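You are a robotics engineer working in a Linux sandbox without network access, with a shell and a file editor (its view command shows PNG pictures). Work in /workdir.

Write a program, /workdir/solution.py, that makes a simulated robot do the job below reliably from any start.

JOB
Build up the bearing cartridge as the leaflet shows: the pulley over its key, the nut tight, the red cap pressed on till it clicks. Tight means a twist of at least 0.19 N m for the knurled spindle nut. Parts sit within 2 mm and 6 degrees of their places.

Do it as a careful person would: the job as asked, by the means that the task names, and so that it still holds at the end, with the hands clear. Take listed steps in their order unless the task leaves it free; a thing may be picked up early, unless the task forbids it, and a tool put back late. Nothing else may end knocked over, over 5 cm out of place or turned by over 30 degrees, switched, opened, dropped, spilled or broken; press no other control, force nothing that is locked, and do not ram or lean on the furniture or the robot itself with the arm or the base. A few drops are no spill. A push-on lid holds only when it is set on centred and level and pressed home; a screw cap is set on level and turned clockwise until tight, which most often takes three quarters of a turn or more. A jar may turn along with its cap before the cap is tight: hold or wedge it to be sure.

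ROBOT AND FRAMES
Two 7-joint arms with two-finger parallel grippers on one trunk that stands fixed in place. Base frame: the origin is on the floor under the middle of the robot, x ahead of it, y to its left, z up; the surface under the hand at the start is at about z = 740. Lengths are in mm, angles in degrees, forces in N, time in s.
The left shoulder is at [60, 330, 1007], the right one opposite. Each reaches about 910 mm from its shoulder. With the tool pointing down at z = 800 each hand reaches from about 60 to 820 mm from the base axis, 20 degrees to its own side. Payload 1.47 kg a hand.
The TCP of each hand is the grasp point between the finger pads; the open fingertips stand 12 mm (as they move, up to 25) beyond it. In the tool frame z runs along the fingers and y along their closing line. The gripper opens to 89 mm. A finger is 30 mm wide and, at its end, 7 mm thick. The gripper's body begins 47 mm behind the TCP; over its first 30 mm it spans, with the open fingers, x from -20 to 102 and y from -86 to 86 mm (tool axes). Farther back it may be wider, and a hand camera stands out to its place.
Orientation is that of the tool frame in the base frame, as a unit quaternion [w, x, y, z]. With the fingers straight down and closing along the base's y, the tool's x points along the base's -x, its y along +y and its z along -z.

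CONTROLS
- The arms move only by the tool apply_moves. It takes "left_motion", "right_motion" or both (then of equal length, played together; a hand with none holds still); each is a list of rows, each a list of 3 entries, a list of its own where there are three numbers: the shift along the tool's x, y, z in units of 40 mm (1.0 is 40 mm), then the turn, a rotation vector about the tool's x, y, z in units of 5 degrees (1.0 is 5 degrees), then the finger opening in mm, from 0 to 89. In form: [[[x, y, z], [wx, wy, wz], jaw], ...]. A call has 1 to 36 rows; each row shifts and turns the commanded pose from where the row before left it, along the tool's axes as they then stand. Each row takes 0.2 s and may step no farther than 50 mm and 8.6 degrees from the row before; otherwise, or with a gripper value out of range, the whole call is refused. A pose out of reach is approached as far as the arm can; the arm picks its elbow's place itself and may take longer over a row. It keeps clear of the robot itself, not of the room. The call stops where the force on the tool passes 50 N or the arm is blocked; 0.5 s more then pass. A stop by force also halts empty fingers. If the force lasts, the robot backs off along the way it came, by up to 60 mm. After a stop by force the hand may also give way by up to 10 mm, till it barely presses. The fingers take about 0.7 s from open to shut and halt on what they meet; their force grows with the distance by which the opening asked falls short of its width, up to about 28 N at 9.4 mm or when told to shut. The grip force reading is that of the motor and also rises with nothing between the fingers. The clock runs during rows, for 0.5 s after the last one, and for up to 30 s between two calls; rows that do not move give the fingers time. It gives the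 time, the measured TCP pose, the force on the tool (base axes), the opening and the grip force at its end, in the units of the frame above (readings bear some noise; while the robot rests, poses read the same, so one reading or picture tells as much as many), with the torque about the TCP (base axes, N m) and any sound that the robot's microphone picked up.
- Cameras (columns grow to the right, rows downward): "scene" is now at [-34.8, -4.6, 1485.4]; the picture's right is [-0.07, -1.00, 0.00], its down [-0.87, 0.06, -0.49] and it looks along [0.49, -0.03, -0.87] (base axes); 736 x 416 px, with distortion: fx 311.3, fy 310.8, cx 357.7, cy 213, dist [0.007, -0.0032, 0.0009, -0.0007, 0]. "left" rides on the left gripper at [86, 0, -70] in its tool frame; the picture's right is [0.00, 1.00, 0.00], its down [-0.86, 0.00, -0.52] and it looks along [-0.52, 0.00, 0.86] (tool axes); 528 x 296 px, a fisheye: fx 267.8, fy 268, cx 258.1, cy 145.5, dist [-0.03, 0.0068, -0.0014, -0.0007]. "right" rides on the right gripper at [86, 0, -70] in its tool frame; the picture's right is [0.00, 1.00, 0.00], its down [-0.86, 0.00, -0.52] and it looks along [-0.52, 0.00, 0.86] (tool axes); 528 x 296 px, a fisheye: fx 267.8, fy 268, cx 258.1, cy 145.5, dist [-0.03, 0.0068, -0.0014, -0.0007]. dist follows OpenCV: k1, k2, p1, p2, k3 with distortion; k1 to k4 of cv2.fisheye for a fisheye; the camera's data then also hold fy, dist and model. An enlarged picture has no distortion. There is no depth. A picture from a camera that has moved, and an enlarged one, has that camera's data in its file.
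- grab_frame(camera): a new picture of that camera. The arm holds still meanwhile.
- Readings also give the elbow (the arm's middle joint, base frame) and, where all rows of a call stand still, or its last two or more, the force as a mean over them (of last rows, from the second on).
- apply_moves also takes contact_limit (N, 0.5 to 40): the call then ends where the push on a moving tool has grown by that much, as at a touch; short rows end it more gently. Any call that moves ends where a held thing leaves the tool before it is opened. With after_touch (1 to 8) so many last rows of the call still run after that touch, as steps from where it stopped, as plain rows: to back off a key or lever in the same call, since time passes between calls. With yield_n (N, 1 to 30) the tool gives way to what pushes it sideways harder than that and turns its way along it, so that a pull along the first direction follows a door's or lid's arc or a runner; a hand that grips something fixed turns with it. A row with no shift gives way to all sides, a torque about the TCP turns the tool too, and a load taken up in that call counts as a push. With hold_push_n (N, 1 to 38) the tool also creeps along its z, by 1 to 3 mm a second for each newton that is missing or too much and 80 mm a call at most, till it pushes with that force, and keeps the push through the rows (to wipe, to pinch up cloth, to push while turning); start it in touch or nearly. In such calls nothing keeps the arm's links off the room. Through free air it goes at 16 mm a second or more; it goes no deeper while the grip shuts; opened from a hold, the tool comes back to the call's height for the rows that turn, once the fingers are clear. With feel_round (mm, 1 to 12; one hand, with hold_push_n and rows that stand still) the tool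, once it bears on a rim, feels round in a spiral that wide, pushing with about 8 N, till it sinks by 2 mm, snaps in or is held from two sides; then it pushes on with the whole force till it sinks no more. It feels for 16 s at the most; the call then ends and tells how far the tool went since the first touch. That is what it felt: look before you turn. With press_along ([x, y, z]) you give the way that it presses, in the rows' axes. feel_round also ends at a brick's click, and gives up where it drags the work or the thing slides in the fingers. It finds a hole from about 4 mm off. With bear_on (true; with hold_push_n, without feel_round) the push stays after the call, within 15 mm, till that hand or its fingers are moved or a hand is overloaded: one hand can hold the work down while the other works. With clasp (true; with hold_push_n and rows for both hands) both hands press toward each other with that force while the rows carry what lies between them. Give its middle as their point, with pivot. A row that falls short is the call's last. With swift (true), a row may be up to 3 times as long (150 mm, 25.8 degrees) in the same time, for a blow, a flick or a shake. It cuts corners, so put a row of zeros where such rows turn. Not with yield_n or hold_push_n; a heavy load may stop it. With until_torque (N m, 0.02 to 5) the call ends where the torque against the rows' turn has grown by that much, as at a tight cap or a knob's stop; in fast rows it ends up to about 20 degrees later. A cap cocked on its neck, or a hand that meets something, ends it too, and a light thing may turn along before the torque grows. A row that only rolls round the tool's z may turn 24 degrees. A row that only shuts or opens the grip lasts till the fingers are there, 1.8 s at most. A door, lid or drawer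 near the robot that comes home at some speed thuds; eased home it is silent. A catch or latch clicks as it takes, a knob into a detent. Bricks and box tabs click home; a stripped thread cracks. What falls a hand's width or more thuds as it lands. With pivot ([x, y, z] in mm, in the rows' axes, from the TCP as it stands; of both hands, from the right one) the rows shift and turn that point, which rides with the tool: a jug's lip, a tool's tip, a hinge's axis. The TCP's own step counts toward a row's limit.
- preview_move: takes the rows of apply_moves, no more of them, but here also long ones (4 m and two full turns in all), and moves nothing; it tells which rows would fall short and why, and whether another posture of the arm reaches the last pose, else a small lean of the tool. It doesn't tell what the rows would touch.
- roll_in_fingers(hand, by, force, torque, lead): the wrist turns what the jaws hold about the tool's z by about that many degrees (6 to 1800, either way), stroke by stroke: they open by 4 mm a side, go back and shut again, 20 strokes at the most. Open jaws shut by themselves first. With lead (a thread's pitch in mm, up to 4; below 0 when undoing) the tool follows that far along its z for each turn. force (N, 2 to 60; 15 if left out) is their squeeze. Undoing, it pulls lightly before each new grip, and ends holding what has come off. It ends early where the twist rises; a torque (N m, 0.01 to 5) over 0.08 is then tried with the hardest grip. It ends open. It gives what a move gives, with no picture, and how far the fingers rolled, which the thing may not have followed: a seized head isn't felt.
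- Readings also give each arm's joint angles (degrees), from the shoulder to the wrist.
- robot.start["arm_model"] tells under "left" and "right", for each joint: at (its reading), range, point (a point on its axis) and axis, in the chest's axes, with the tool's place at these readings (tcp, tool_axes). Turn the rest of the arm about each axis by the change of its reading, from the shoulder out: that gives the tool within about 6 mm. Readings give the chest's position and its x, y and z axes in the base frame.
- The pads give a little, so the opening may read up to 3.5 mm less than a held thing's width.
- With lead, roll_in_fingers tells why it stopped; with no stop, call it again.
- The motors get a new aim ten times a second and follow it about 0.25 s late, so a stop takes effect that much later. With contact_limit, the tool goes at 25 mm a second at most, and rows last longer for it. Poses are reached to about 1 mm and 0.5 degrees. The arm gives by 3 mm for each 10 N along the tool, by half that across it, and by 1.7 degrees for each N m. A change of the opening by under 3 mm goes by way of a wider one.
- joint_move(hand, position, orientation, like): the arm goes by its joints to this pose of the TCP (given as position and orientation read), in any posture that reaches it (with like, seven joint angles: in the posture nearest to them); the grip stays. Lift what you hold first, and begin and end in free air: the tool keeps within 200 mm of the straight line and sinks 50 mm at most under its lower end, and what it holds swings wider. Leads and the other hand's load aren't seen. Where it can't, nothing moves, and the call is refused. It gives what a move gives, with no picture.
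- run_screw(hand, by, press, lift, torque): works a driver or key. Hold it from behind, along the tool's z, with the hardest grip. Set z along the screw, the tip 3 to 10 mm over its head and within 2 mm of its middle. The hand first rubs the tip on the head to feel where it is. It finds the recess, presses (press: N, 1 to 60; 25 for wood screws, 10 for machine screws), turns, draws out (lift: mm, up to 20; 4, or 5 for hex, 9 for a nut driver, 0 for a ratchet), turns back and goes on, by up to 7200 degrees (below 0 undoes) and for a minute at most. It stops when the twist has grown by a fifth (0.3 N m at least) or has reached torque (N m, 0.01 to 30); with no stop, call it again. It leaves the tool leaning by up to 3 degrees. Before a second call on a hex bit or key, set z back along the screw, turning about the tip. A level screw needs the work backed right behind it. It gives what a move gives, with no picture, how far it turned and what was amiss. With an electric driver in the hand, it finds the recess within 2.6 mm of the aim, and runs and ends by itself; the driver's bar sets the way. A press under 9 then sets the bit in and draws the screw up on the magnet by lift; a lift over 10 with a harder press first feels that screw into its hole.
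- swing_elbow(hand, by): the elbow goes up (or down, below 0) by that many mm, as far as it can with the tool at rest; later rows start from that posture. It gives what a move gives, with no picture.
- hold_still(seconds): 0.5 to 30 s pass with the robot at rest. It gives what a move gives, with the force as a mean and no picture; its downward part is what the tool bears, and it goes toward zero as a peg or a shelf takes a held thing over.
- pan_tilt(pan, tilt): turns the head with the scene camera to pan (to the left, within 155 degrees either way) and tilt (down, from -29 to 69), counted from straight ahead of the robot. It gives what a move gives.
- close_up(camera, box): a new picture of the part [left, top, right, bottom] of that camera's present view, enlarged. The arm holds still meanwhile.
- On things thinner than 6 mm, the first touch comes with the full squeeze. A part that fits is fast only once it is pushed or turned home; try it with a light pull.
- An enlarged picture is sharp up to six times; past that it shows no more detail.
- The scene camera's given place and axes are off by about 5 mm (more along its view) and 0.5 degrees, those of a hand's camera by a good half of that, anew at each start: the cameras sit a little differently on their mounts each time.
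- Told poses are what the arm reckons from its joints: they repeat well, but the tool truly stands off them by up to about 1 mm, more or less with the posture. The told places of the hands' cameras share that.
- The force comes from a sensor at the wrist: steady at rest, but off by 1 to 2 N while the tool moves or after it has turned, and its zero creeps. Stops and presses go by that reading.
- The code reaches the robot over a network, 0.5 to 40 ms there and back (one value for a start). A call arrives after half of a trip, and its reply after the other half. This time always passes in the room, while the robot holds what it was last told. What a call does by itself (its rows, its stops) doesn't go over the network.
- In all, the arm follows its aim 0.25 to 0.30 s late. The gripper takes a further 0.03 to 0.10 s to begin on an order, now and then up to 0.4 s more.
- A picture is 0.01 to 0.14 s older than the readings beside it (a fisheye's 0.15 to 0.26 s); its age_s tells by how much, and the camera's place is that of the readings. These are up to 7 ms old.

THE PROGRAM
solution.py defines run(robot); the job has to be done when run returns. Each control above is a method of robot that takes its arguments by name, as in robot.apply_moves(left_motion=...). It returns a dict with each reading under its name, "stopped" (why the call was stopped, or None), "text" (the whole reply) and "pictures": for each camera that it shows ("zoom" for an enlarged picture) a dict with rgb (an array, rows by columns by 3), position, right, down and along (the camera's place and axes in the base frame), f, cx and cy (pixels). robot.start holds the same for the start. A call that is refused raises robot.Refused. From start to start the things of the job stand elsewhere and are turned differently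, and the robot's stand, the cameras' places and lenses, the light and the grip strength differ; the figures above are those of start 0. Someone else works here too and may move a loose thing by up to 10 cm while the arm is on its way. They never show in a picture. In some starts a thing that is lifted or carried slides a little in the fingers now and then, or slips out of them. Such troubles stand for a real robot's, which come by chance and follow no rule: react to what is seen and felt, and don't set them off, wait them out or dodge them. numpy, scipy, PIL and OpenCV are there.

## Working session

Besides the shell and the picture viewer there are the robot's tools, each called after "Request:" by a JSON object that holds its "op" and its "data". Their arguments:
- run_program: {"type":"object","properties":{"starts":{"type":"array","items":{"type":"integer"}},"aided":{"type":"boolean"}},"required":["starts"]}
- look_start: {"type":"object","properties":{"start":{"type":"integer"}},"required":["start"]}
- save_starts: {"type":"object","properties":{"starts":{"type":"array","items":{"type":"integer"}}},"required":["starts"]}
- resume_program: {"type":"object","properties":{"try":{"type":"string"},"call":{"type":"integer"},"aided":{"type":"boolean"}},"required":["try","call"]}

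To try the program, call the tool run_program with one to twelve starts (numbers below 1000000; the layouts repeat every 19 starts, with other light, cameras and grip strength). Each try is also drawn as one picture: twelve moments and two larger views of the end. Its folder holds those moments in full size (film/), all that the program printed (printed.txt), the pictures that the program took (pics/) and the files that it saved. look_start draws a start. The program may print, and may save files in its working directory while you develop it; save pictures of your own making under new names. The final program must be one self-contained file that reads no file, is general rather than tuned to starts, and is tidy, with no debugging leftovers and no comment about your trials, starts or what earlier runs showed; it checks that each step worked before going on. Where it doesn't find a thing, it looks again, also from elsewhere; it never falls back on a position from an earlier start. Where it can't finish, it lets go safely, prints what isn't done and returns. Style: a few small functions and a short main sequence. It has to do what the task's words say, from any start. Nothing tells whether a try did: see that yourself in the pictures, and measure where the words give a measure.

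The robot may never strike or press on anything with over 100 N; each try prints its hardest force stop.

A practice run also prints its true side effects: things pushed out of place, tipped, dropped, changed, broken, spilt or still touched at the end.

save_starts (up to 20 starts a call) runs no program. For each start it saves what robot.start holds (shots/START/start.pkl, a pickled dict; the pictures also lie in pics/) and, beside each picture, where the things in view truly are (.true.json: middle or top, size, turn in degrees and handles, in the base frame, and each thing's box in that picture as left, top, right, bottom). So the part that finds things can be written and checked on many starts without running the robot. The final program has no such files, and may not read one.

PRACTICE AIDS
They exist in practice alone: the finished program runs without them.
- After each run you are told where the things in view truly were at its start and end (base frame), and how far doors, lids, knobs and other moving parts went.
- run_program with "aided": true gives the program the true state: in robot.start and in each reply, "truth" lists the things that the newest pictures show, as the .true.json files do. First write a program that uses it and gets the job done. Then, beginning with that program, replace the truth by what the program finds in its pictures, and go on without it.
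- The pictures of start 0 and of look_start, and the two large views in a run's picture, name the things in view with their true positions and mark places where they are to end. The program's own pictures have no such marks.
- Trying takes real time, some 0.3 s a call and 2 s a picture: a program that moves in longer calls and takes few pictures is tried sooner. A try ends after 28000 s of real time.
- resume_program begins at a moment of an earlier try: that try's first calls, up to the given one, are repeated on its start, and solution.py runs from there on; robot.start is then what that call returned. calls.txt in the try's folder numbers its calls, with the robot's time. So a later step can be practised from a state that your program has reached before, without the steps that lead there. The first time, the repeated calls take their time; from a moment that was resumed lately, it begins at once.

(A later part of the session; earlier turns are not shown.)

View /tmp/a.png

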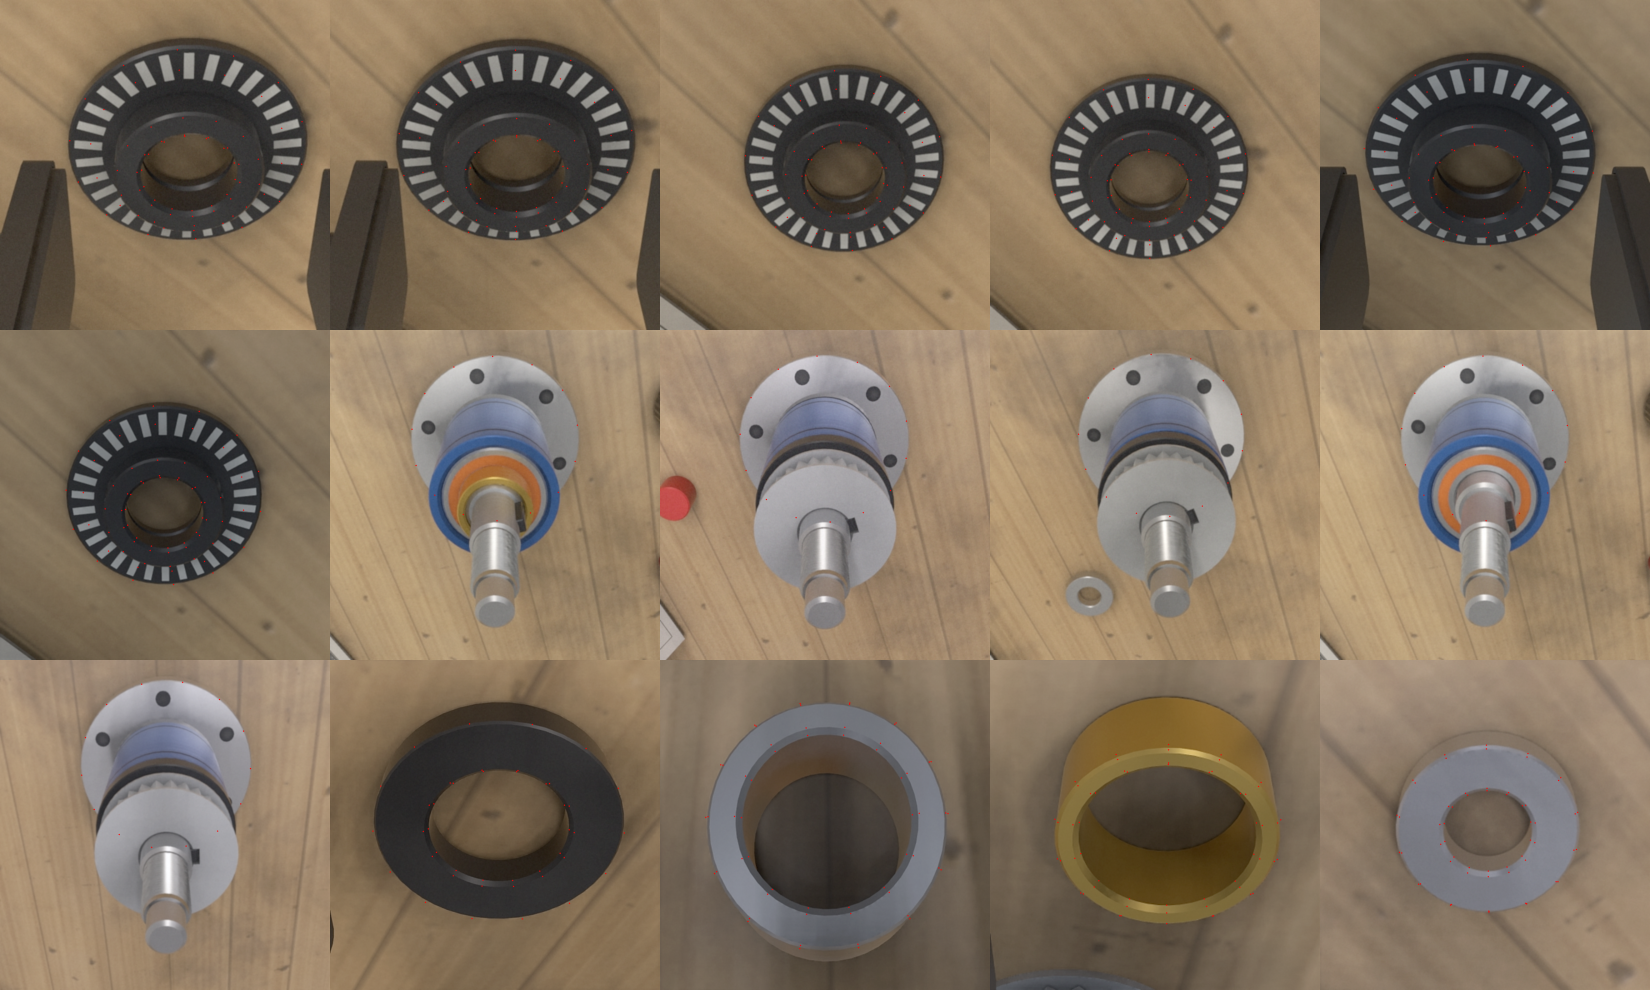

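```bash
cd /workdir/dev && wc main.py && sed -n 1,380p main.py
```

```text
 1100  6553 52356 main.py
"""Builds up the bearing cartridge on its upright spindle.

The scene camera finds the parts, and a hand camera measures each one on the bench and again in
the fingers. The lower parts are held from the side, so that the hand passes the spindle and
carries them right down to their seats; the upper ones are held from above.
Lengths are in mm and angles in degrees. The place of a part is the middle of its underside.
"""
from collections import Counter, namedtuple
from contextlib import suppress
from functools import partial
from itertools import cycle, product

import cv2
import numpy as np
from scipy.optimize import least_squares, minimize
from scipy.spatial.transform import Rotation

# ---------------------------------------------------------------- the parts

# face: (inner radius, outer radius, height) of a flat band in the part's colour.
# edges: (radius, height) of its further circular edges. grip: (width, height of the fingertips).
# least_fit: how well its edges have to show for it to count as seen.
Kind = namedtuple("Kind", "name colour radius height face edges grip least_fit", defaults=(None, None))
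COVER = Kind("bearing cover", "black", 29, 10, (17.3, 28.8, 10), ((16.3, 9),), (58, 1), 0.4)
BEARING = Kind("ball bearing", "orange", 23.5, 12, (16, 20.4, 12), ((22.7, 12), (13.6, 12), (12.6, 11)), (47, 1), 0.3)
NARROW = Kind("narrow spacer", "steel", 16, 30, (13.4, 15.5, 30), ((16, 29.5), (12.6, 29.2)), (32, 12), 0.27)
WIDE = Kind("wide spacer", "steel", 23, 30, (17.5, 22.5, 30), ((23, 29.5), (16.3, 28.8)), (46, 12), 0.27)
HOUSING = Kind("spindle housing", "blue", 29, 67, (25.1, 28.8, 67), ((23.6, 65.5),), (58, 45), 0.35)
RING = Kind("brass ring", "brass", 16, 14, (13.4, 15.5, 14), ((16, 13.5), (12.6, 13.2)), (32, 2), 0.27)
PULLEY = Kind("toothed pulley", "steel", 27, 18, (10.6, 27, 18), ((9.6, 17),), (52.5, 3.5), 0.4)
DISC = Kind("encoder disc", "black", 25, 12, (10.5, 14.5, 12), ((20.5, 4), (24.9, 3.7), (9.6, 11.2)), (30, 5.5), 0.23)
WASHER = Kind("thrust washer", "steel", 17, 8, (9, 16.5, 8), ((17, 7.5), (8.2, 7.2)), (34, 1), 0.3)
NUT = Kind("spindle nut", "black", 19, 17, (9, 18.3, 17), ((8.2, 16.2),), (38, 4), 0.35)
CAP = Kind("end cap", "red", 11, 20, (0, 10.2, 20), ((11, 19.2),), (22, 4), 0.2)
FLANGE = Kind("spindle", "steel", 48, 16, (0, 47.6, 16), ())
TIP = Kind("spindle tip", "steel", 6, 176, (0, 4.8, 176), ((6, 174.7),))

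# The parts with unlike ends, upside down. These grips leave the lower half to the other hand.
UPTURNED = {DISC: DISC._replace(face=(10.5, 24.6, 12), edges=((9.6, 11.2),), grip=(50, 7), least_fit=0.35),
            NUT: NUT._replace(face=(9, 14.2, 17), edges=((18.5, 13), (8.2, 16.2)), grip=(38, 7), least_fit=0.29),
            CAP: CAP._replace(face=(6.2, 10.9, 19.2), edges=(), grip=(22, 10.5))}

# The leaflet's order, with the height of each seat over the bench.
STEPS = [(COVER, 16), (BEARING, 26), (BEARING, 38), (NARROW, 50), (WIDE, 50), (BEARING, 80),
         (HOUSING, 26), (RING, 92), (COVER, 93), (PULLEY, 106), (DISC, 124), (WASHER, 136),
         (NUT, 144), (CAP, 164)]

BENCH = 740.0
TRUNK = (-40, 0, 110, 800)        # x, y, radius and height over the bench
UP = np.array([0.0, 0.0, 1.0])
CARRY = TIP.height + 16           # height of a carried part over the bench
BACKWARD, UPRIGHT, LEANING, REACHING, SIDEWAYS, LEVEL = -27, 0, 25, 45, 63, 90    # tilts of the hand
DEEPEST_UPRIGHT = 100             # below this seat an upright hand's palm meets the spindle's tip


class Trouble(Exception):
    """A step did not go as planned."""


# ---------------------------------------------------------------- pictures

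def project(pic, points):
    """Pixels at which a picture shows points of the base frame."""
    rel = np.asarray(points, float) - pic["position"]
    x, y, z = (rel @ pic[axis] for axis in ("right", "down", "along"))
    if pic.get("model") == "fisheye":
        off_axis = np.hypot(x, y) + 1e-9
        angle = np.arctan2(off_axis, z)
        scale = angle * np.polyval([*pic["dist"][::-1], 1], angle ** 2) / off_axis
    else:
        scale = 1 / np.maximum(z, 1)
    return np.stack([pic["f"] * x * scale + pic["cx"], pic["f"] * y * scale + pic["cy"]], -1)


def sample(image, pic, points):
    """An image's values where its picture shows these points."""
    pixels = project(pic, points).astype(np.float32)
    values = cv2.remap(image, pixels.reshape(-1, *pixels.shape[-2:]), None, cv2.INTER_LINEAR,
                       borderMode=cv2.BORDER_REPLICATE)
    return values.reshape(pixels.shape[:-1] + image.shape[2:])


def in_batches(function, rows, size=100):
    """Applies a function to a long array piece by piece, to spare memory."""
    return np.concatenate([function(rows[first:first + size]) for first in range(0, len(rows), size)])


def tones(pic, blur=0.6):
    """The picture's colours as logarithms, whose differences don't depend on the light."""
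    return cv2.GaussianBlur(np.log(pic["rgb"].astype(np.float32) + 20), (0, 0), blur)


def remounted(pic, shift, turn=Rotation.identity()):
    """The picture with its camera shifted and turned."""
    axes = {axis: turn.apply(np.array(pic[axis])) for axis in ("right", "down", "along")}
    return {**pic, **axes, "position": pic["position"] + shift}


def close_up(robot, camera, view, points):
    """An enlarged picture of these points, given the camera's present whole view."""
    pixels, size = project(view, points), np.array(view["rgb"].shape[1::-1])
    low = np.clip(pixels.min(0), 0, size - 20)
    high = np.clip(pixels.max(0), low + 20, size)
    return robot.close_up(camera=camera, box=[int(v) for v in (*low, *high)])["pictures"]["zoom"]


def heading(angle):
    angle = np.radians(angle)
    return np.stack([np.cos(angle), np.sin(angle), np.zeros_like(angle)], -1)


def wrapped(angle):
    return (angle + 180) % 360 - 180


def circle(radius, height, count=60):
    return radius * heading(np.linspace(0, 360, count, endpoint=False)) + height * UP


def lattice(*axes):
    return np.stack(np.meshgrid(*axes, indexing="ij"), -1).astype(float)


def edges_of(kind):
    inner, outer, height = kind.face
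    return [(radius, height) for radius in (inner, outer) if radius] + list(kind.edges)


def contrast(image, pic, one_side, other_side, summary=np.mean):
    """How well (0 to 1) an edge shows between two rows of points."""
    step = np.linalg.norm(sample(image, pic, one_side) - sample(image, pic, other_side), axis=-1)
    return summary(step / (step + 0.4), axis=-1)


def best_place(image, pic, places, sides):
    """At which of the places an outline, given by its two sides, shows best; and how well."""
    places = places.reshape(-1, 1, 3)
    fits = in_batches(lambda some: contrast(image, pic, *(some + side for side in sides)), places)
    return places[fits.argmax(), 0], fits.max()


def locate(pic, kind, guess, reach, hinge=None):
    """Fits a part's edges to a close picture, within reach (x, y, z) of the guess.

    Gives its place, its lean about the hinge axis (if there is one) and how well it fits.
    """
    pixels_per_mm = pic["f"] / ((guess + kind.height * UP - pic["position"]) @ pic["along"])
    free = np.flatnonzero([*reach, hinge is not None])
    step = 0.35 if kind is TIP else 0.7
    shifts = lattice(*(np.linspace(-r, r, 2 * round(r / step) + 1) for r in reach))
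    bounds = (np.append(guess, 0) + np.outer([-1, 1], np.append(reach, 9) + 1)).T[free]
    pose = None
    for gap in (step - 0.1, 0.25):
        image = tones(pic, max(0.7, 0.6 * gap * pixels_per_mm))
        sides = [np.vstack([circle(r + d, h) for r, h in edges_of(kind)]) for d in (-gap, gap)]
        if pose is None:
            pose = np.append(best_place(image, pic, guess + shifts, sides)[0], 0)

        def misfit(values):
            pose[free] = values
            lean = Rotation.from_rotvec(pose[3] * (UP if hinge is None else hinge), degrees=True)
            return -contrast(image, pic, *(pose[:3] + lean.apply(side) for side in sides))

        simplex = pose[free] + gap * np.eye(len(free) + 1, len(free), -1)
        fit = -misfit(minimize(misfit, pose[free], method="Nelder-Mead", bounds=bounds,
                               options={"initial_simplex": simplex, "xatol": 0.01}).x)
    return pose[:3], pose[3], fit


def upside_down(pic, kind, place):
    """Whether the part at this place looks more like its upturned self."""
    def margin(shape):
        return locate(pic, shape, place, (4, 4, 0))[2] - shape.least_fit

    return kind in UPTURNED and margin(UPTURNED[kind]) > margin(kind)


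def locate_on_spindle(pic, kind, foot, seat):
    """The place of a part on the spindle, at its seat or higher, by the near half of its edges; or None."""
    near = circle(1, 0) @ (pic["position"] - foot) > 0
    places = foot + lattice([-0.5, 0, 0.5], [-0.5, 0, 0.5], np.arange(seat - 2, TIP.height, 0.5)).reshape(-1, 1, 3)
    fits = np.mean([contrast(tones(pic, 0.7), pic, *(places + circle(r + gap, h)[near] for gap in (-0.3, 0.3)),
                             summary=partial(np.percentile, q=30)) for r, h in edges_of(kind)], 0)
    return places[fits.argmax(), 0] if fits.max() > kind.least_fit else None


# Dark marks on the spindle with its key toward x: the key lies midway between two bolts.
KEY = lattice([10, 12], np.linspace(-2.8, 2.8, 5), np.linspace(110, 121, 6)).reshape(-1, 3)
BOLTS = np.vstack([39 * heading(angle) + circle(3.4, FLANGE.height, 12) for angle in range(30, 360, 60)])


def turned(points, angles):
    """The points turned about the vertical by each of the angles."""
    return points @ Rotation.from_rotvec(np.outer(-angles, UP), degrees=True).as_matrix()


def key_direction(pics, foot, marks, angles):
    """Toward which of the angles the spindle's key points, going by these dark marks."""
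    light = sum(sample(tones(pic), pic, foot + turned(marks, angles)).mean((1, 2)) for pic in pics)
    return angles[light.argmin()]


def keyway_direction(pic, place):
    """Where the slot in the pulley's bore points."""
    def outline(grow):
        flanks = lattice(np.linspace(10.3, 12, 5), [-3.2 - grow, 3.2 + grow], PULLEY.height)
        end = lattice(12.5 + grow, np.linspace(-2.7, 2.7, 8), PULLEY.height)
        return place + turned(np.vstack([flanks.reshape(-1, 3), end.reshape(-1, 3)]), angles)

    angles = np.arange(0, 360, 0.5)
    fits = sum(contrast(tones(pic, 1), pic, outline(-gap), outline(gap)) for gap in (0.25, 0.6))
    return angles[fits.argmax()]


def locate_fallen(pic, kind, guess, reach=18, axes=range(0, 180, 5)):
    """Fits a part that lies on its side; gives the spot under its middle, its axis and how well it fits."""
    def outline(axis, grow):
        frame = attitude(axis, 90)
        view = frame.inv().apply(guess + kind.radius * UP - pic["position"])
        rim, half = circle(kind.radius + grow, 0, 32), (kind.height / 2 + grow) * np.sign(view[2]) * UP
        flank = (kind.radius + 0.2 + grow) * np.cross(UP, view) / np.linalg.norm(view[:2])
        lines = [side * flank + share * half for side in (-1, 1) for share in np.linspace(-0.9, 0.9, 12)]
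        bore = circle(max(kind.face[0] - 0.6, 0) - grow, 0, 24) - half
        return kind.radius * UP + frame.apply(np.vstack([rim - half, rim[rim @ view < 0] + half, bore, lines]))

    def fit_along(axis):
        spot = guess
        for span, gap in ((reach, 0.8), (1.2, 0.2)):
            steps = np.arange(-span, span + gap / 2, gap)
            sides = [outline(axis, grow - 0.2) for grow in (-gap, gap)]
            spot, fit = best_place(tones(pic, 0.7 + gap), pic, spot + lattice(steps, steps, 0), sides)
        return spot, axis, fit

    return max(map(fit_along, axes), key=lambda result: result[2])


# ---------------------------------------------------------------- the bench from above

MAP = lattice(np.arange(150, 950), np.arange(-680, 680), BENCH)[:, :, 0]    # one cell per mm
Clutter = namedtuple("Clutter", "top mask columns")


def top_view(pics):
    """Pictures from one viewpoint laid on the map, as tones relative to the wood's."""
    images = [tones(pic) for pic in pics]

    def strip(points):
        pixels = [project(pic, points) for pic in pics]
        margins = [np.minimum(at, pic["rgb"].shape[1::-1] - at).min(-1) for pic, at in zip(pics, pixels)]
        layers = [sample(image, pic, points) for image, pic in zip(images, pics)]
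        return np.dstack([np.choose(np.argmax(margins, 0)[..., None], layers), np.max(margins, 0) > 0])

    top, in_view = np.dsplit(in_batches(strip, MAP), [3])
    shown = top[in_view[..., 0] > 0][::7]
    warmth = shown[:, 0] - shown[:, 2]
    return top - np.median(shown[warmth >= np.percentile(warmth, 85) - 0.2], 0)


def colour_masks(top):
    red, green, blue = top.transpose(2, 0, 1)
    light, cool = top.mean(-1), blue - red
    return {"steel": (cool > 0.25) & (cool < 1.1) & (light > -0.55),
            "black": (cool > 0.2) & (cool < 1.1) & (light < -0.25),
            "blue": cool > 1.1,
            "brass": (green - blue > 0.2) & (red - green < 0.25),
            "orange": (red - green > 0.15) & (cool < -0.1) & (blue - green < 0.2),
            "red": (red - green > 0.45) & (blue - green > 0.15),
            "wood": (abs(red - green) < 0.12) & (abs(blue - green) < 0.14) & (light > -0.5)}


def at_height(layer, eye, height):
    """A layer of the top view, shrunk so that things of this height lie over their own feet."""
    grow = (eye[2] - BENCH) / (eye[2] - BENCH - height)
    row, column = (eye - MAP[0, 0])[:2] * (1 - grow)
    return cv2.warpAffine(layer.astype(np.float32), np.array([[grow, 0, column], [0, grow, row]]), layer.shape[::-1],
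                          flags=cv2.INTER_LINEAR | cv2.WARP_INVERSE_MAP, borderMode=cv2.BORDER_REPLICATE)


def edge_field(top):
    """Edge directions as the cosine and sine of the doubled angle, fading out for weak edges."""
    across, down = (cv2.Sobel(top, -1, *order, scale=1 / 8) for order in ((1, 0), (0, 1)))
    power = (across ** 2 + down ** 2).sum(-1) + 0.04 ** 2
    return (across ** 2 - down ** 2).sum(-1) / power, (2 * across * down).sum(-1) / power


def likeness(kind, top, masks, field, eye):
    """A map of how much (0 to 1) each place looks like this part, by its colour and its edges."""
    down, across = np.mgrid[-58:59, -58:59]
    radius, angle = np.hypot(across, down), 2 * np.arctan2(down, across)

    def mean(layer, inner, outer, height, weight=1):
        band = (radius >= inner) & (radius <= outer)
        return cv2.filter2D(at_height(layer, eye, height), -1, band * weight / band.sum())

    inner, outer, height = kind.face
    tests = [mean(masks[kind.colour], *kind.face) / 0.7,
             mean(masks["wood"], kind.radius + 5, kind.radius + 9, 0) / 0.4]
    if kind.colour == "steel" and inner:
        blue = top[..., 2]
        tests += [(mean(blue, *kind.face) - mean(blue, r - 1, r + 1, height)) / 0.2 for r in (inner - 3, outer + 3)]
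    rims = [abs(sum(mean(layer, r - 0.8, r + 0.8, h, wave(angle)) for layer, wave in zip(field, (np.cos, np.sin))))
            for r, h in edges_of(kind)[:3]]
    return np.min(tests, 0).clip(0, 1) * np.min(rims, 0)


def find_parts(pics, kinds):
    """Likely places of these kinds of part, as (likeness, kind, place)."""
    top = top_view(pics)
    masks, field = colour_masks(top), edge_field(top)
    found = []
    for kind in kinds:
        score = likeness(kind, top, masks, field, pics[0]["position"])
        peaks = (score > 0.3) & (score == cv2.dilate(score, np.ones((21, 21))))
        found += [(value, kind, place) for value, place in zip(score[peaks], MAP[peaks])]
    return found


def choose_parts(found, wanted, foot):
    """The likeliest finds that don't overlap, no more than wanted of each kind, as (kind, place).

    Clearly seen bearings go first, as their rings look like spacers.
    """
    chosen, room = [], Counter(wanted)
    for score, kind, place in sorted(found, key=lambda find: (find[1] is not BEARING or find[0] < 0.5, -find[0])):
        apart = (np.linalg.norm(place - spot) > 0.8 * (kind.radius + other.radius)
                 for other, spot in chosen + [(FLANGE, foot)])
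        if score > 0.42 and room[kind] > 0 and all(apart):
            chosen.append((kind, place))
            room[kind] -= 1
    return chosen


def find_clutter(pics, parts, foot):
    """Whatever is neither bench, upright part nor spindle: in the top view, and as columns (x, y, radius, height).

    Tall things are set back as they rise, the way the leaflet leans.
    """
    eye, top = pics[0]["position"], top_view(pics)
    covered = ~colour_masks(top)["wood"]
    other = covered.astype(np.uint8)
    known = [(place, kind.radius, kind.height) for kind, place in parts + [(FLANGE, foot)]]
    for place, radius, height in known + [(foot, HOUSING.radius, 136), (foot, NUT.radius, CARRY)]:
        for grow in (eye[2] - BENCH) / (eye[2] - BENCH - np.linspace(0, height, 12)):
            row, column = (eye + grow * (place - eye) - MAP[0, 0])[:2]
            cv2.circle(other, (int(column), int(row)), int(grow * radius + 6), 0, -1)
    busy = cv2.morphologyEx(other, cv2.MORPH_OPEN, np.ones((9, 9), np.uint8))
    front = np.argmax(covered.mean(1) < 0.6) + 10
    busy[:front] = busy[front:front + 80].all(0)
    tall = sum(at_height(covered, eye, height) for height in range(0, 200, 10)) > 18
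    columns = []
    for mask, setback, height in ((~tall, 0, 85), (tall, 0, 40), (tall, 17, 85), (tall, 35, 150), (tall, 65, 280)):
        cells = cv2.dilate(busy & mask, np.ones((5, 5), np.uint8))[::8, ::8]
        rim = cells > cv2.erode(cells, np.ones((3, 3), np.uint8))
        rim[::3, ::3] |= cells[::3, ::3] > 0
        columns += [(x + setback, y, 4, height) for x, y, _ in MAP[::8, ::8][rim]]
    return Clutter(top, other, columns)


def find_new(clutter, before, radius):
    """Where the top view shows clutter of about this radius that was not there before."""
    patch = np.ones((5, 5), np.uint8)
    changed = (np.linalg.norm(clutter.top - before.top, axis=-1) > 0.4).astype(np.uint8)
    new = clutter.mask & (cv2.morphologyEx(changed, cv2.MORPH_OPEN, patch) | (cv2.dilate(before.mask, patch) == 0))
    density = cv2.GaussianBlur(new.astype(np.float32), (0, 0), max(radius / 2, 8))
    spots = []
    while density.max() > 0.25 and len(spots) < 4:
        spots.append(MAP[np.unravel_index(density.argmax(), density.shape)])
        density[np.linalg.norm(MAP - spots[-1], axis=-1) < 2 * radius + 20] = 0
    return spots


# ---------------------------------------------------------------- the arms

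def attitude(yaw, tilt):
    """The tool's rotation with its camera toward yaw and its fingers swung that way by tilt."""
    return Rotation.from_euler("ZXY", [yaw, 180, tilt], degrees=True)


def fingertip(opening):
    """How far the fingertips stand beyond the TCP."""
```

```bash
cd /workdir/dev && sed -n 380,760p main.py
```

```text
    """How far the fingertips stand beyond the TCP."""
    return np.sqrt(55 ** 2 - (opening / 2 - 9) ** 2) - 30


def hold_point(kind, tilt):
    """The place of a gripped part in the tool frame; tilted fingers hold by their lower corners."""
    width, lift = kind.grip
    corner = np.array([-15.0 * np.sign(tilt), 0, fingertip(width)])
    ahead = {BACKWARD: -3, UPRIGHT: 0, LEANING: 3, REACHING: 0, SIDEWAYS: -2}[tilt]
    return corner + attitude(0, tilt).inv().apply([ahead, 0, -lift])


class Arm:
    """One arm. It moves its point: a place in the tool frame, mostly that of the held part."""

    def __init__(self, robot, side):
        self.robot, self.side, self.reply = robot, side, robot.start
        self.shoulder = np.array([60.0, 330 if side == "left" else -330, BENCH])
        self.point, self.yaw, self.tilt, self.opening = np.zeros(3), 0, 0, 89
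        self.lens, self.camera_error = robot.start["pictures"][side], np.zeros(6)
        self.foot = None      # of the spindle, as this arm reckons it
        self.origin = None    # the place, yaw and tilt of the last grip
        self.failures = []    # the places, yaws and tilts that it could not reach
        self.parked, self.heard_snap = False, False

    def read(self, name):
        return np.array(self.reply[f"{self.side}_{name}"], float)

    @property
    def rotation(self):
        return Rotation.from_quat(np.roll(self.read("orientation"), -1))

    @property
    def place(self):
        return self.read("position") + self.rotation.apply(self.point)

    def bearing(self, place):
        """The direction of a place from the shoulder."""
        return np.degrees(np.arctan2(*(place - self.shoulder)[1::-1]))

    @property
    def swing(self):
        """The hand's yaw from the arm's own direction, kept off the wrist's limits."""
        return np.clip(self.yaw - self.bearing(self.place), -140, 140)

    def call(self, control, **options):
        """Uses a control; tells whether it ran to its end."""
        try:
            self.reply = getattr(self.robot, control)(**options)
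        except self.robot.Refused as refusal:
            raise Trouble(f"{control} was refused: {refusal}") from refusal
        self.parked = False
        self.heard_snap |= "snap" in self.reply["text"]
        return not self.reply["stopped"]

    def play(self, rows, **options):
        """Plays rows of (shift, turn) in the tool's axes; tells whether they all ran."""
        rows = [[list(np.divide(shift, 40)), list(np.divide(turn, 5)), float(self.opening)] for shift, turn in rows]
        return all(self.call("apply_moves", **{f"{self.side}_motion": rows[first:first + 36]}, **options)
                   for first in range(0, len(rows), 36))

    def rest(self):
        self.play([(np.zeros(3), np.zeros(3))])

    def set_fingers(self, opening):
        self.opening = np.clip(opening, 0, 89)
        self.rest()

    def move(self, place, yaw=None, tilt=None, speed=150, **options):
        """Takes the point straight to a place; tells whether nothing stopped it."""
        rows, tcp, rotation = [], self.read("position"), self.rotation
        if (attitude(self.yaw, self.tilt) * rotation.inv()).magnitude() > np.radians(2.5):
            true_yaw, _, lean = (rotation * attitude(0, 0)).as_euler("ZXY", degrees=True)
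            self.yaw, self.tilt = self.yaw + wrapped(true_yaw - self.yaw), -lean
        start = np.array([*self.place, self.yaw, self.tilt])
        end = np.array([*place, self.yaw if yaw is None else yaw, self.tilt if tilt is None else tilt])
        way = end - start
        count = int(max(np.linalg.norm(way[:3]) / (0.2 * speed), np.linalg.norm(way[3:]) / 5)) + 1
        shares = np.arange(1, count + 1) / count
        if not options:
            shares = (1 - np.cos(np.pi * shares)) / 2
        for pose in start + np.outer(shares, way):
            turned_to = attitude(*pose[3:])
            moved_to = pose[:3] - turned_to.apply(self.point)
            rows.append((rotation.inv().apply(moved_to - tcp), (rotation.inv() * turned_to).as_rotvec(degrees=True)))
            tcp, rotation = moved_to, turned_to
        self.yaw, self.tilt = end[3:]
        return self.play(rows, **options)

    def fail(self, place, what):
        """Remembers not to go there in this attitude again."""
        self.failures.append((place, self.yaw, self.tilt))
        raise Trouble(f"the {self.side} arm {what}")

    def go(self, place, yaw=None, tilt=None):
        """A move through free air."""
        if not self.move(place, yaw, tilt):
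            if "left the tool" in self.reply["stopped"]:
                raise Trouble("the part slipped out of the fingers")
            self.fail(place, "met something")

    def settle(self, place):
        """A move through free air that ends as exactly as the arm can."""
        for _ in range(4):
            self.go(place)
            if np.abs(self.place - place).max() < 0.6:
                return
        if np.abs(self.place - place).max() > 2:
            self.fail(place, "fell short")

    def rise(self):
        if self.place[2] < BENCH + CARRY - 3:
            self.go(over(self.place))

    def travel(self, place, yaw, tilt, height=CARRY):
        """Goes over a place. It crosses the bench near the spindle or in front of it, clear of the leaflet."""
        self.rise()
        back = self.foot[0] + 110
        if self.place[0] > back:
            self.go(over([back, self.place[1]], self.place[2] - BENCH))
        if place[0] > back:
            self.go(over([back, place[1]]), yaw, tilt)
        self.go(over(place, height), yaw, tilt)

    def come_to_middle(self, swing):
        """Goes upright over the middle of the bench."""
        middle = self.shoulder * [7, 0.2, 1]
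        self.travel(middle, self.bearing(middle) + swing, UPRIGHT, 280)

    def reach_out(self, place, yaw, tilt):
        """Goes over a place by way of the middle. A hand turned there before it tilts keeps the elbow up."""
        swing = yaw - self.bearing(place)
        self.come_to_middle(90 * np.sign(swing) if tilt == SIDEWAYS else swing)
        self.travel(place, yaw, tilt)
        if np.linalg.norm((self.place - place)[:2]) > 12:
            self.fail(place, "fell short")

    def park(self):
        """Goes to the resting posture, high over the bench and out of the scene camera's way."""
        if self.parked:
            return
        if self.foot is not None:
            with suppress(Trouble):
                self.come_to_middle(self.swing)
        self.call("joint_move", hand=self.side, position=list(self.shoulder + [340, 0, 480]),
                  orientation=[0, 1, 0, 0], like=[0, -20, 0, 100, 0, 100, 0])
        self.point, self.yaw, self.tilt, self.parked = np.zeros(3), 0, 0, True

    def corrected(self, pic, rotation, error):
        turn = Rotation.from_rotvec(rotation.apply(error[3:]), degrees=True)
        return remounted(pic, rotation.apply(error[:3]), turn)

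    def look(self, points):
        """A close picture of these points from the hand's camera."""
        mount = self.rotation.apply([[86, 0, -70], [0, 1, 0], [-0.856, 0, -0.517], [-0.517, 0, 0.856]])
        view = {**self.lens, **dict(zip(("position", "right", "down", "along"), mount))}
        pic = close_up(self.robot, self.side, remounted(view, self.read("position")), points)
        return self.corrected(pic, self.rotation, self.camera_error)


def over(place, height=CARRY):
    return np.array([place[0], place[1], BENCH + height])


def calibrate(arm, guess):
    """Views the spindle from all round, to learn where it stands and how the hand's camera sits."""
    views = []
    for swing, tilt, height in ((-110, 0, 215), (-50, SIDEWAYS, 215), (0, 0, 260), (50, SIDEWAYS, 215), (110, 0, 215)):
        arm.go(over(guess, height), arm.bearing(guess) + swing, tilt)
        arm.rest()
        reach = 8 if views else 28
        pic = arm.look(guess + np.vstack([circle(FLANGE.radius + reach, FLANGE.height), circle(8 + reach, TIP.height)]))
        flange = locate(pic, FLANGE, guess, (reach, reach, 0))[0]
        flange, _, fit = locate(pic, FLANGE, flange, (3, 3, 6))
        if fit > 0.25:
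            guess = guess if views else over(flange, 0)
            views.append((pic, arm.rotation, flange, locate(pic, TIP, flange, (2.5, 2.5, 0))[0]))
    if len(views) < 4:
        raise Trouble("the hand's camera does not make out the spindle")

    def misfits(values):
        error, foot = values[:6], values[6:]
        out = [error[:3] / 15, error[3:], [(foot[2] - BENCH) / 3]]
        for pic, rotation, flange, tip in views:
            true = arm.corrected(pic, rotation, error)
            for seen, top in ((tip, TIP.height * UP), (flange, FLANGE.height * UP)):
                distance = np.linalg.norm(foot + top - true["position"])
                out.append((project(true, foot + top) - project(pic, seen + top)) * distance / pic["f"])
            out.append([(distance - np.linalg.norm(flange + top - pic["position"])) / 2])
        return np.concatenate(out)

    values = least_squares(misfits, np.append(np.zeros(6), guess), loss="soft_l1", f_scale=0.3).x
    arm.camera_error, arm.foot = values[:6], values[6:]
    arm.park()
    return [arm.corrected(pic, rotation, arm.camera_error) for pic, rotation, _, _ in views]


# ---------------------------------------------------------------- the cell

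class Cell:
    """The robot and what it knows of the bench."""

    def __init__(self, robot):
        self.robot = robot
        self.arms = [Arm(robot, "left"), Arm(robot, "right")]
        self.view, self.scene_error = None, np.zeros(3)
        self.foot, self.key = None, None
        self.mounted, self.parts, self.clutter, self.first_clutter = [], [], None, None
        self.doubts = []      # the kinds and places of finds that a closer look did not bear out

    def park(self):
        for arm in self.arms:
            arm.park()

    def aim_head(self, pan, tilt):
        self.robot.pan_tilt(pan=pan, tilt=tilt)
        self.robot.hold_still(seconds=0.5)
        self.view = self.robot.grab_frame(camera="scene")["pictures"]["scene"]

    def look(self, points):
        return remounted(close_up(self.robot, "scene", self.view, points), self.scene_error)

    def look_at_bench(self):
        return [self.look(lattice(xs, ys, BENCH).reshape(-1, 3))
                for xs in ((470, 950), (150, 490)) for ys in ((-680, 15), (-15, 680))]

    def find_spindle(self):
        self.park()
        for pan, tilt in ((0, 55), (15, 48), (-15, 62)):
            self.aim_head(pan, tilt)
            found = find_parts(self.look_at_bench(), [FLANGE])
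            if found:
                break
        else:
            raise Trouble("the spindle is not to be seen")
        seen = max(found, key=lambda find: find[0])[2]
        pics = [pic for arm in self.arms for pic in calibrate(arm, seen)]
        self.foot = np.mean([arm.foot for arm in self.arms], 0)
        between_bolts = key_direction(pics, self.foot, BOLTS, np.arange(0, 60, 0.5))
        self.key = key_direction(pics, self.foot, KEY, between_bolts + np.arange(0, 360, 60))
        self.scene_error = self.scene_error + self.foot - seen

    def credible(self, find):
        return sum(kind is find[1] and np.linalg.norm(place - find[2]) < 25 for kind, place in self.doubts) < 2

    def survey(self, wanted):
        """Finds the wanted parts; the hands look for those that the scene camera misses."""
        pics = self.look_at_bench()
        found = list(filter(self.credible, find_parts(pics, set(wanted))))
        for arm in self.arms:
            if len(choose_parts(found, wanted, self.foot)) < len(wanted):
                found += filter(self.credible, find_parts(self.look_from_side(arm), set(wanted)))
        self.parts = choose_parts(found, wanted, self.foot)
        self.clutter = find_clutter(pics, self.parts, self.foot)
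        self.first_clutter = self.first_clutter or self.clutter

    def find_fallen(self, kind):
        """Looks for a part where something new lies; gives the spot and its axis, or None if it is upside down."""
        self.doubts.clear()
        finds = [(None, None, 0, None)]
        for seen in find_new(self.clutter, self.first_clutter, kind.radius):
            sight = seen - self.view["position"]
            guess = over(seen + sight * kind.radius / sight[2], 0)
            pic = self.look(seen + circle(1.5 * kind.radius + 35, 0))
            finds.append((*locate_fallen(pic, kind, guess), seen))
            if kind in UPTURNED:
                spot, _, fit = locate(pic, UPTURNED[kind], guess, (25, 25, 0))
                finds.append((spot, None, fit, seen))
        spot, axis, fit, seen = max(finds, key=lambda find: find[2])
        if fit < 0.15:
            raise Trouble(f"no {kind.name} is to be seen")
        others = [c for c in self.clutter.columns if np.hypot(*(seen[:2] - c[:2])) > kind.radius + kind.height / 2 + 12]
        self.clutter = self.clutter._replace(columns=list({*others, *self.first_clutter.columns}))
        return spot, axis

    def look_from_side(self, arm):
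        """Pictures of the bench on this arm's side and behind the spindle."""
        side = np.sign(arm.shoulder[1])
        arm.go(self.foot + [-70, 170 * side, 330], 0, LEANING)
        arm.rest()
        pics = [arm.look(self.foot + lattice(xs, side * np.array(ys), 0).reshape(-1, 3))
                for xs, ys in (((-250, 280), (150, 500)), ((-250, 280), (-100, 200)), ((30, 280), (-110, 110)))]
        arm.park()
        return pics

    def obstacles(self, but=None, spindle=True):
        """All that stands in the hand's way, as columns (x, y, radius, height)."""
        columns = self.clutter.columns + [TRUNK] + [(*arm.shoulder[:2], 105, 400) for arm in self.arms]
        columns += [(*place[:2], kind.radius, kind.height) for kind, place in self.parts if place is not but]
        if spindle:
            columns += [(*self.foot[:2], max(kind.radius, 13), seat + kind.height)
                        for kind, seat in [(FLANGE, 0), (TIP, 0)] + self.mounted]
        return np.array(columns)

    def free_spots(self, kind, place):
        """Spots on the bench with room for a part, the nearest to its place first."""
        spots = self.foot + lattice(np.arange(-170, 71, 40), np.arange(-360, 361, 40), 0).reshape(-1, 3)
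        obstacles = self.obstacles(place)
        gaps = (np.linalg.norm(spots[:, None, :2] - obstacles[:, :2], axis=-1) - obstacles[:, 2]).min(1)
        return sorted(spots[gaps > kind.radius + 25], key=lambda spot: np.linalg.norm(spot - place))

    def follow_spindle(self, slide):
        """The spindle stands loose on the bench, and may slide a little."""
        if np.linalg.norm(slide) > 1:
            for owner in (self, *self.arms):
                owner.foot = owner.foot + slide

    def find_on_spindle(self, kind, seat):
        """Looks down on the spindle; gives the place of a part on it, at its seat or higher, or None."""
        arm, other = sorted(self.arms, key=lambda arm: np.linalg.norm(self.foot - arm.shoulder) + 60 * arm.parked)
        other.park()
        arm.travel(arm.foot, arm.bearing(arm.foot) + arm.swing, UPRIGHT, 225)
        arm.set_fingers(89)
        pic = arm.look(arm.foot + np.vstack([circle(FLANGE.radius + 9, FLANGE.height), circle(20, TIP.height)]))
        arm.park()
        foot, _, fit = locate(pic, FLANGE, arm.foot, (8, 8, 0))
        if fit < 0.2:
            self.find_spindle()
            raise Trouble("the spindle was not where it had been")
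        self.follow_spindle(foot - arm.foot)
        self.key = key_direction([pic], foot, BOLTS, self.key + np.arange(-30, 30, 0.5))
        return locate_on_spindle(pic, kind, foot, seat)

    def find_axis(self, arm):
        """The spindle's foot as an arm reckons it in its present posture."""
        foot, _, fit = locate(arm.look(arm.foot + circle(20, TIP.height)), TIP, arm.foot, (4, 4, 0))
        if fit < 0.2:
            arm.fail(arm.foot, "does not see the spindle's tip")
        self.follow_spindle(foot - arm.foot)
        return foot


# ---------------------------------------------------------------- choosing a grip

Grip = namedtuple("Grip", "room arm yaw tilt end_yaw end_tilt")
NO_GRIP = Grip(-np.inf, None, 0, 0, 0, 0)
ENOUGH_ROOM = 6


def hand_spheres(kind):
    """The opened hand and its wrist as spheres (x, y, z, radius) in the tool frame."""
    half, tip = kind.grip[0] / 2 + 7, fingertip(kind.grip[0])
    side = [(x, half + radius - 1, z, radius) for x in (-10, 0, 10)
            for z, radius in ((tip - 4, 5), (tip - 13, 6), (tip - 24, 8), (tip - 38, 11))]
    side += [(0, half + 24, tip - 60, 18), (0, half + 30, tip - 80, 18), (0, 50, -85, 24),
             (0, 30, -65, 21), (0, 22, -95, 32), (0, 14, -125, 40)]
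    middle = [(0, 0, -65, 21), (92, 0, -80, 28), (-42, 0, -87, 15), (62, 0, -108, 18), (0, 0, -165, 44),
              (0, 0, -205, 50), (0, 0, -250, 75)]
    return np.array(side + [(x, -y, z, radius) for x, y, z, radius in side] + middle)


def room_for_hand(arm, kind, place, yaw, tilt, obstacles):
    """The least gap between the obstacles and a hand, with its forearm, that grips a part at this place."""
    spheres = hand_spheres(kind)
    centres = place + attitude(yaw, tilt).apply(spheres[:, :3] - hold_point(kind, tilt))
    forearm = centres[-1] + np.outer([0.1, 0.2, 0.3], arm.shoulder + 400 * UP - centres[-1])
    centres, radii = np.vstack([centres, forearm]), np.append(spheres[:, 3], [55] * len(forearm))
    beside = np.linalg.norm(centres[:, None, :2] - obstacles[:, :2], axis=-1) - obstacles[:, 2]
    above = centres[:, 2:] - BENCH - obstacles[:, 3]
    return (np.hypot(beside.clip(0), above.clip(0)).min(1) - radii).min()


def swings(tilt, sense):
    """The hand's yaws, from the arm's own direction, between which the wrist turns smoothly."""
    return sense * np.arange(42, 101, 6) if tilt == SIDEWAYS else np.arange(abs(tilt) - 155, 156 - abs(tilt), 5)


def rate_yaws(arm, kind, place, tilt, sense, obstacles):
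    """Each yaw at which the arm reaches a part there, with the room left, less a little for strain."""
    rated = []
    for swing in swings(tilt, sense):
        yaw = arm.bearing(place) + swing
        wrist = np.linalg.norm((place - arm.shoulder - 262 * np.sin(np.radians(tilt)) * heading(yaw))[:2])
        cramped = tilt == SIDEWAYS and (wrist < 345 or np.linalg.norm((place - arm.shoulder)[:2]) < 390)
        failed = any(np.linalg.norm((place - spot)[:2]) < 30 and abs(yaw - bad_yaw) < 20 and tilt == bad_tilt
                     for spot, bad_yaw, bad_tilt in arm.failures)
        if (560 if tilt == REACHING else 245) < wrist < 675 and not cramped and not failed:
            strain = abs(abs(swing) - tilt) / 100 + abs(wrist - 450) / 100
            rated.append((min(room_for_hand(arm, kind, place, yaw, tilt, obstacles), 22) - strain, yaw))
    return rated
```

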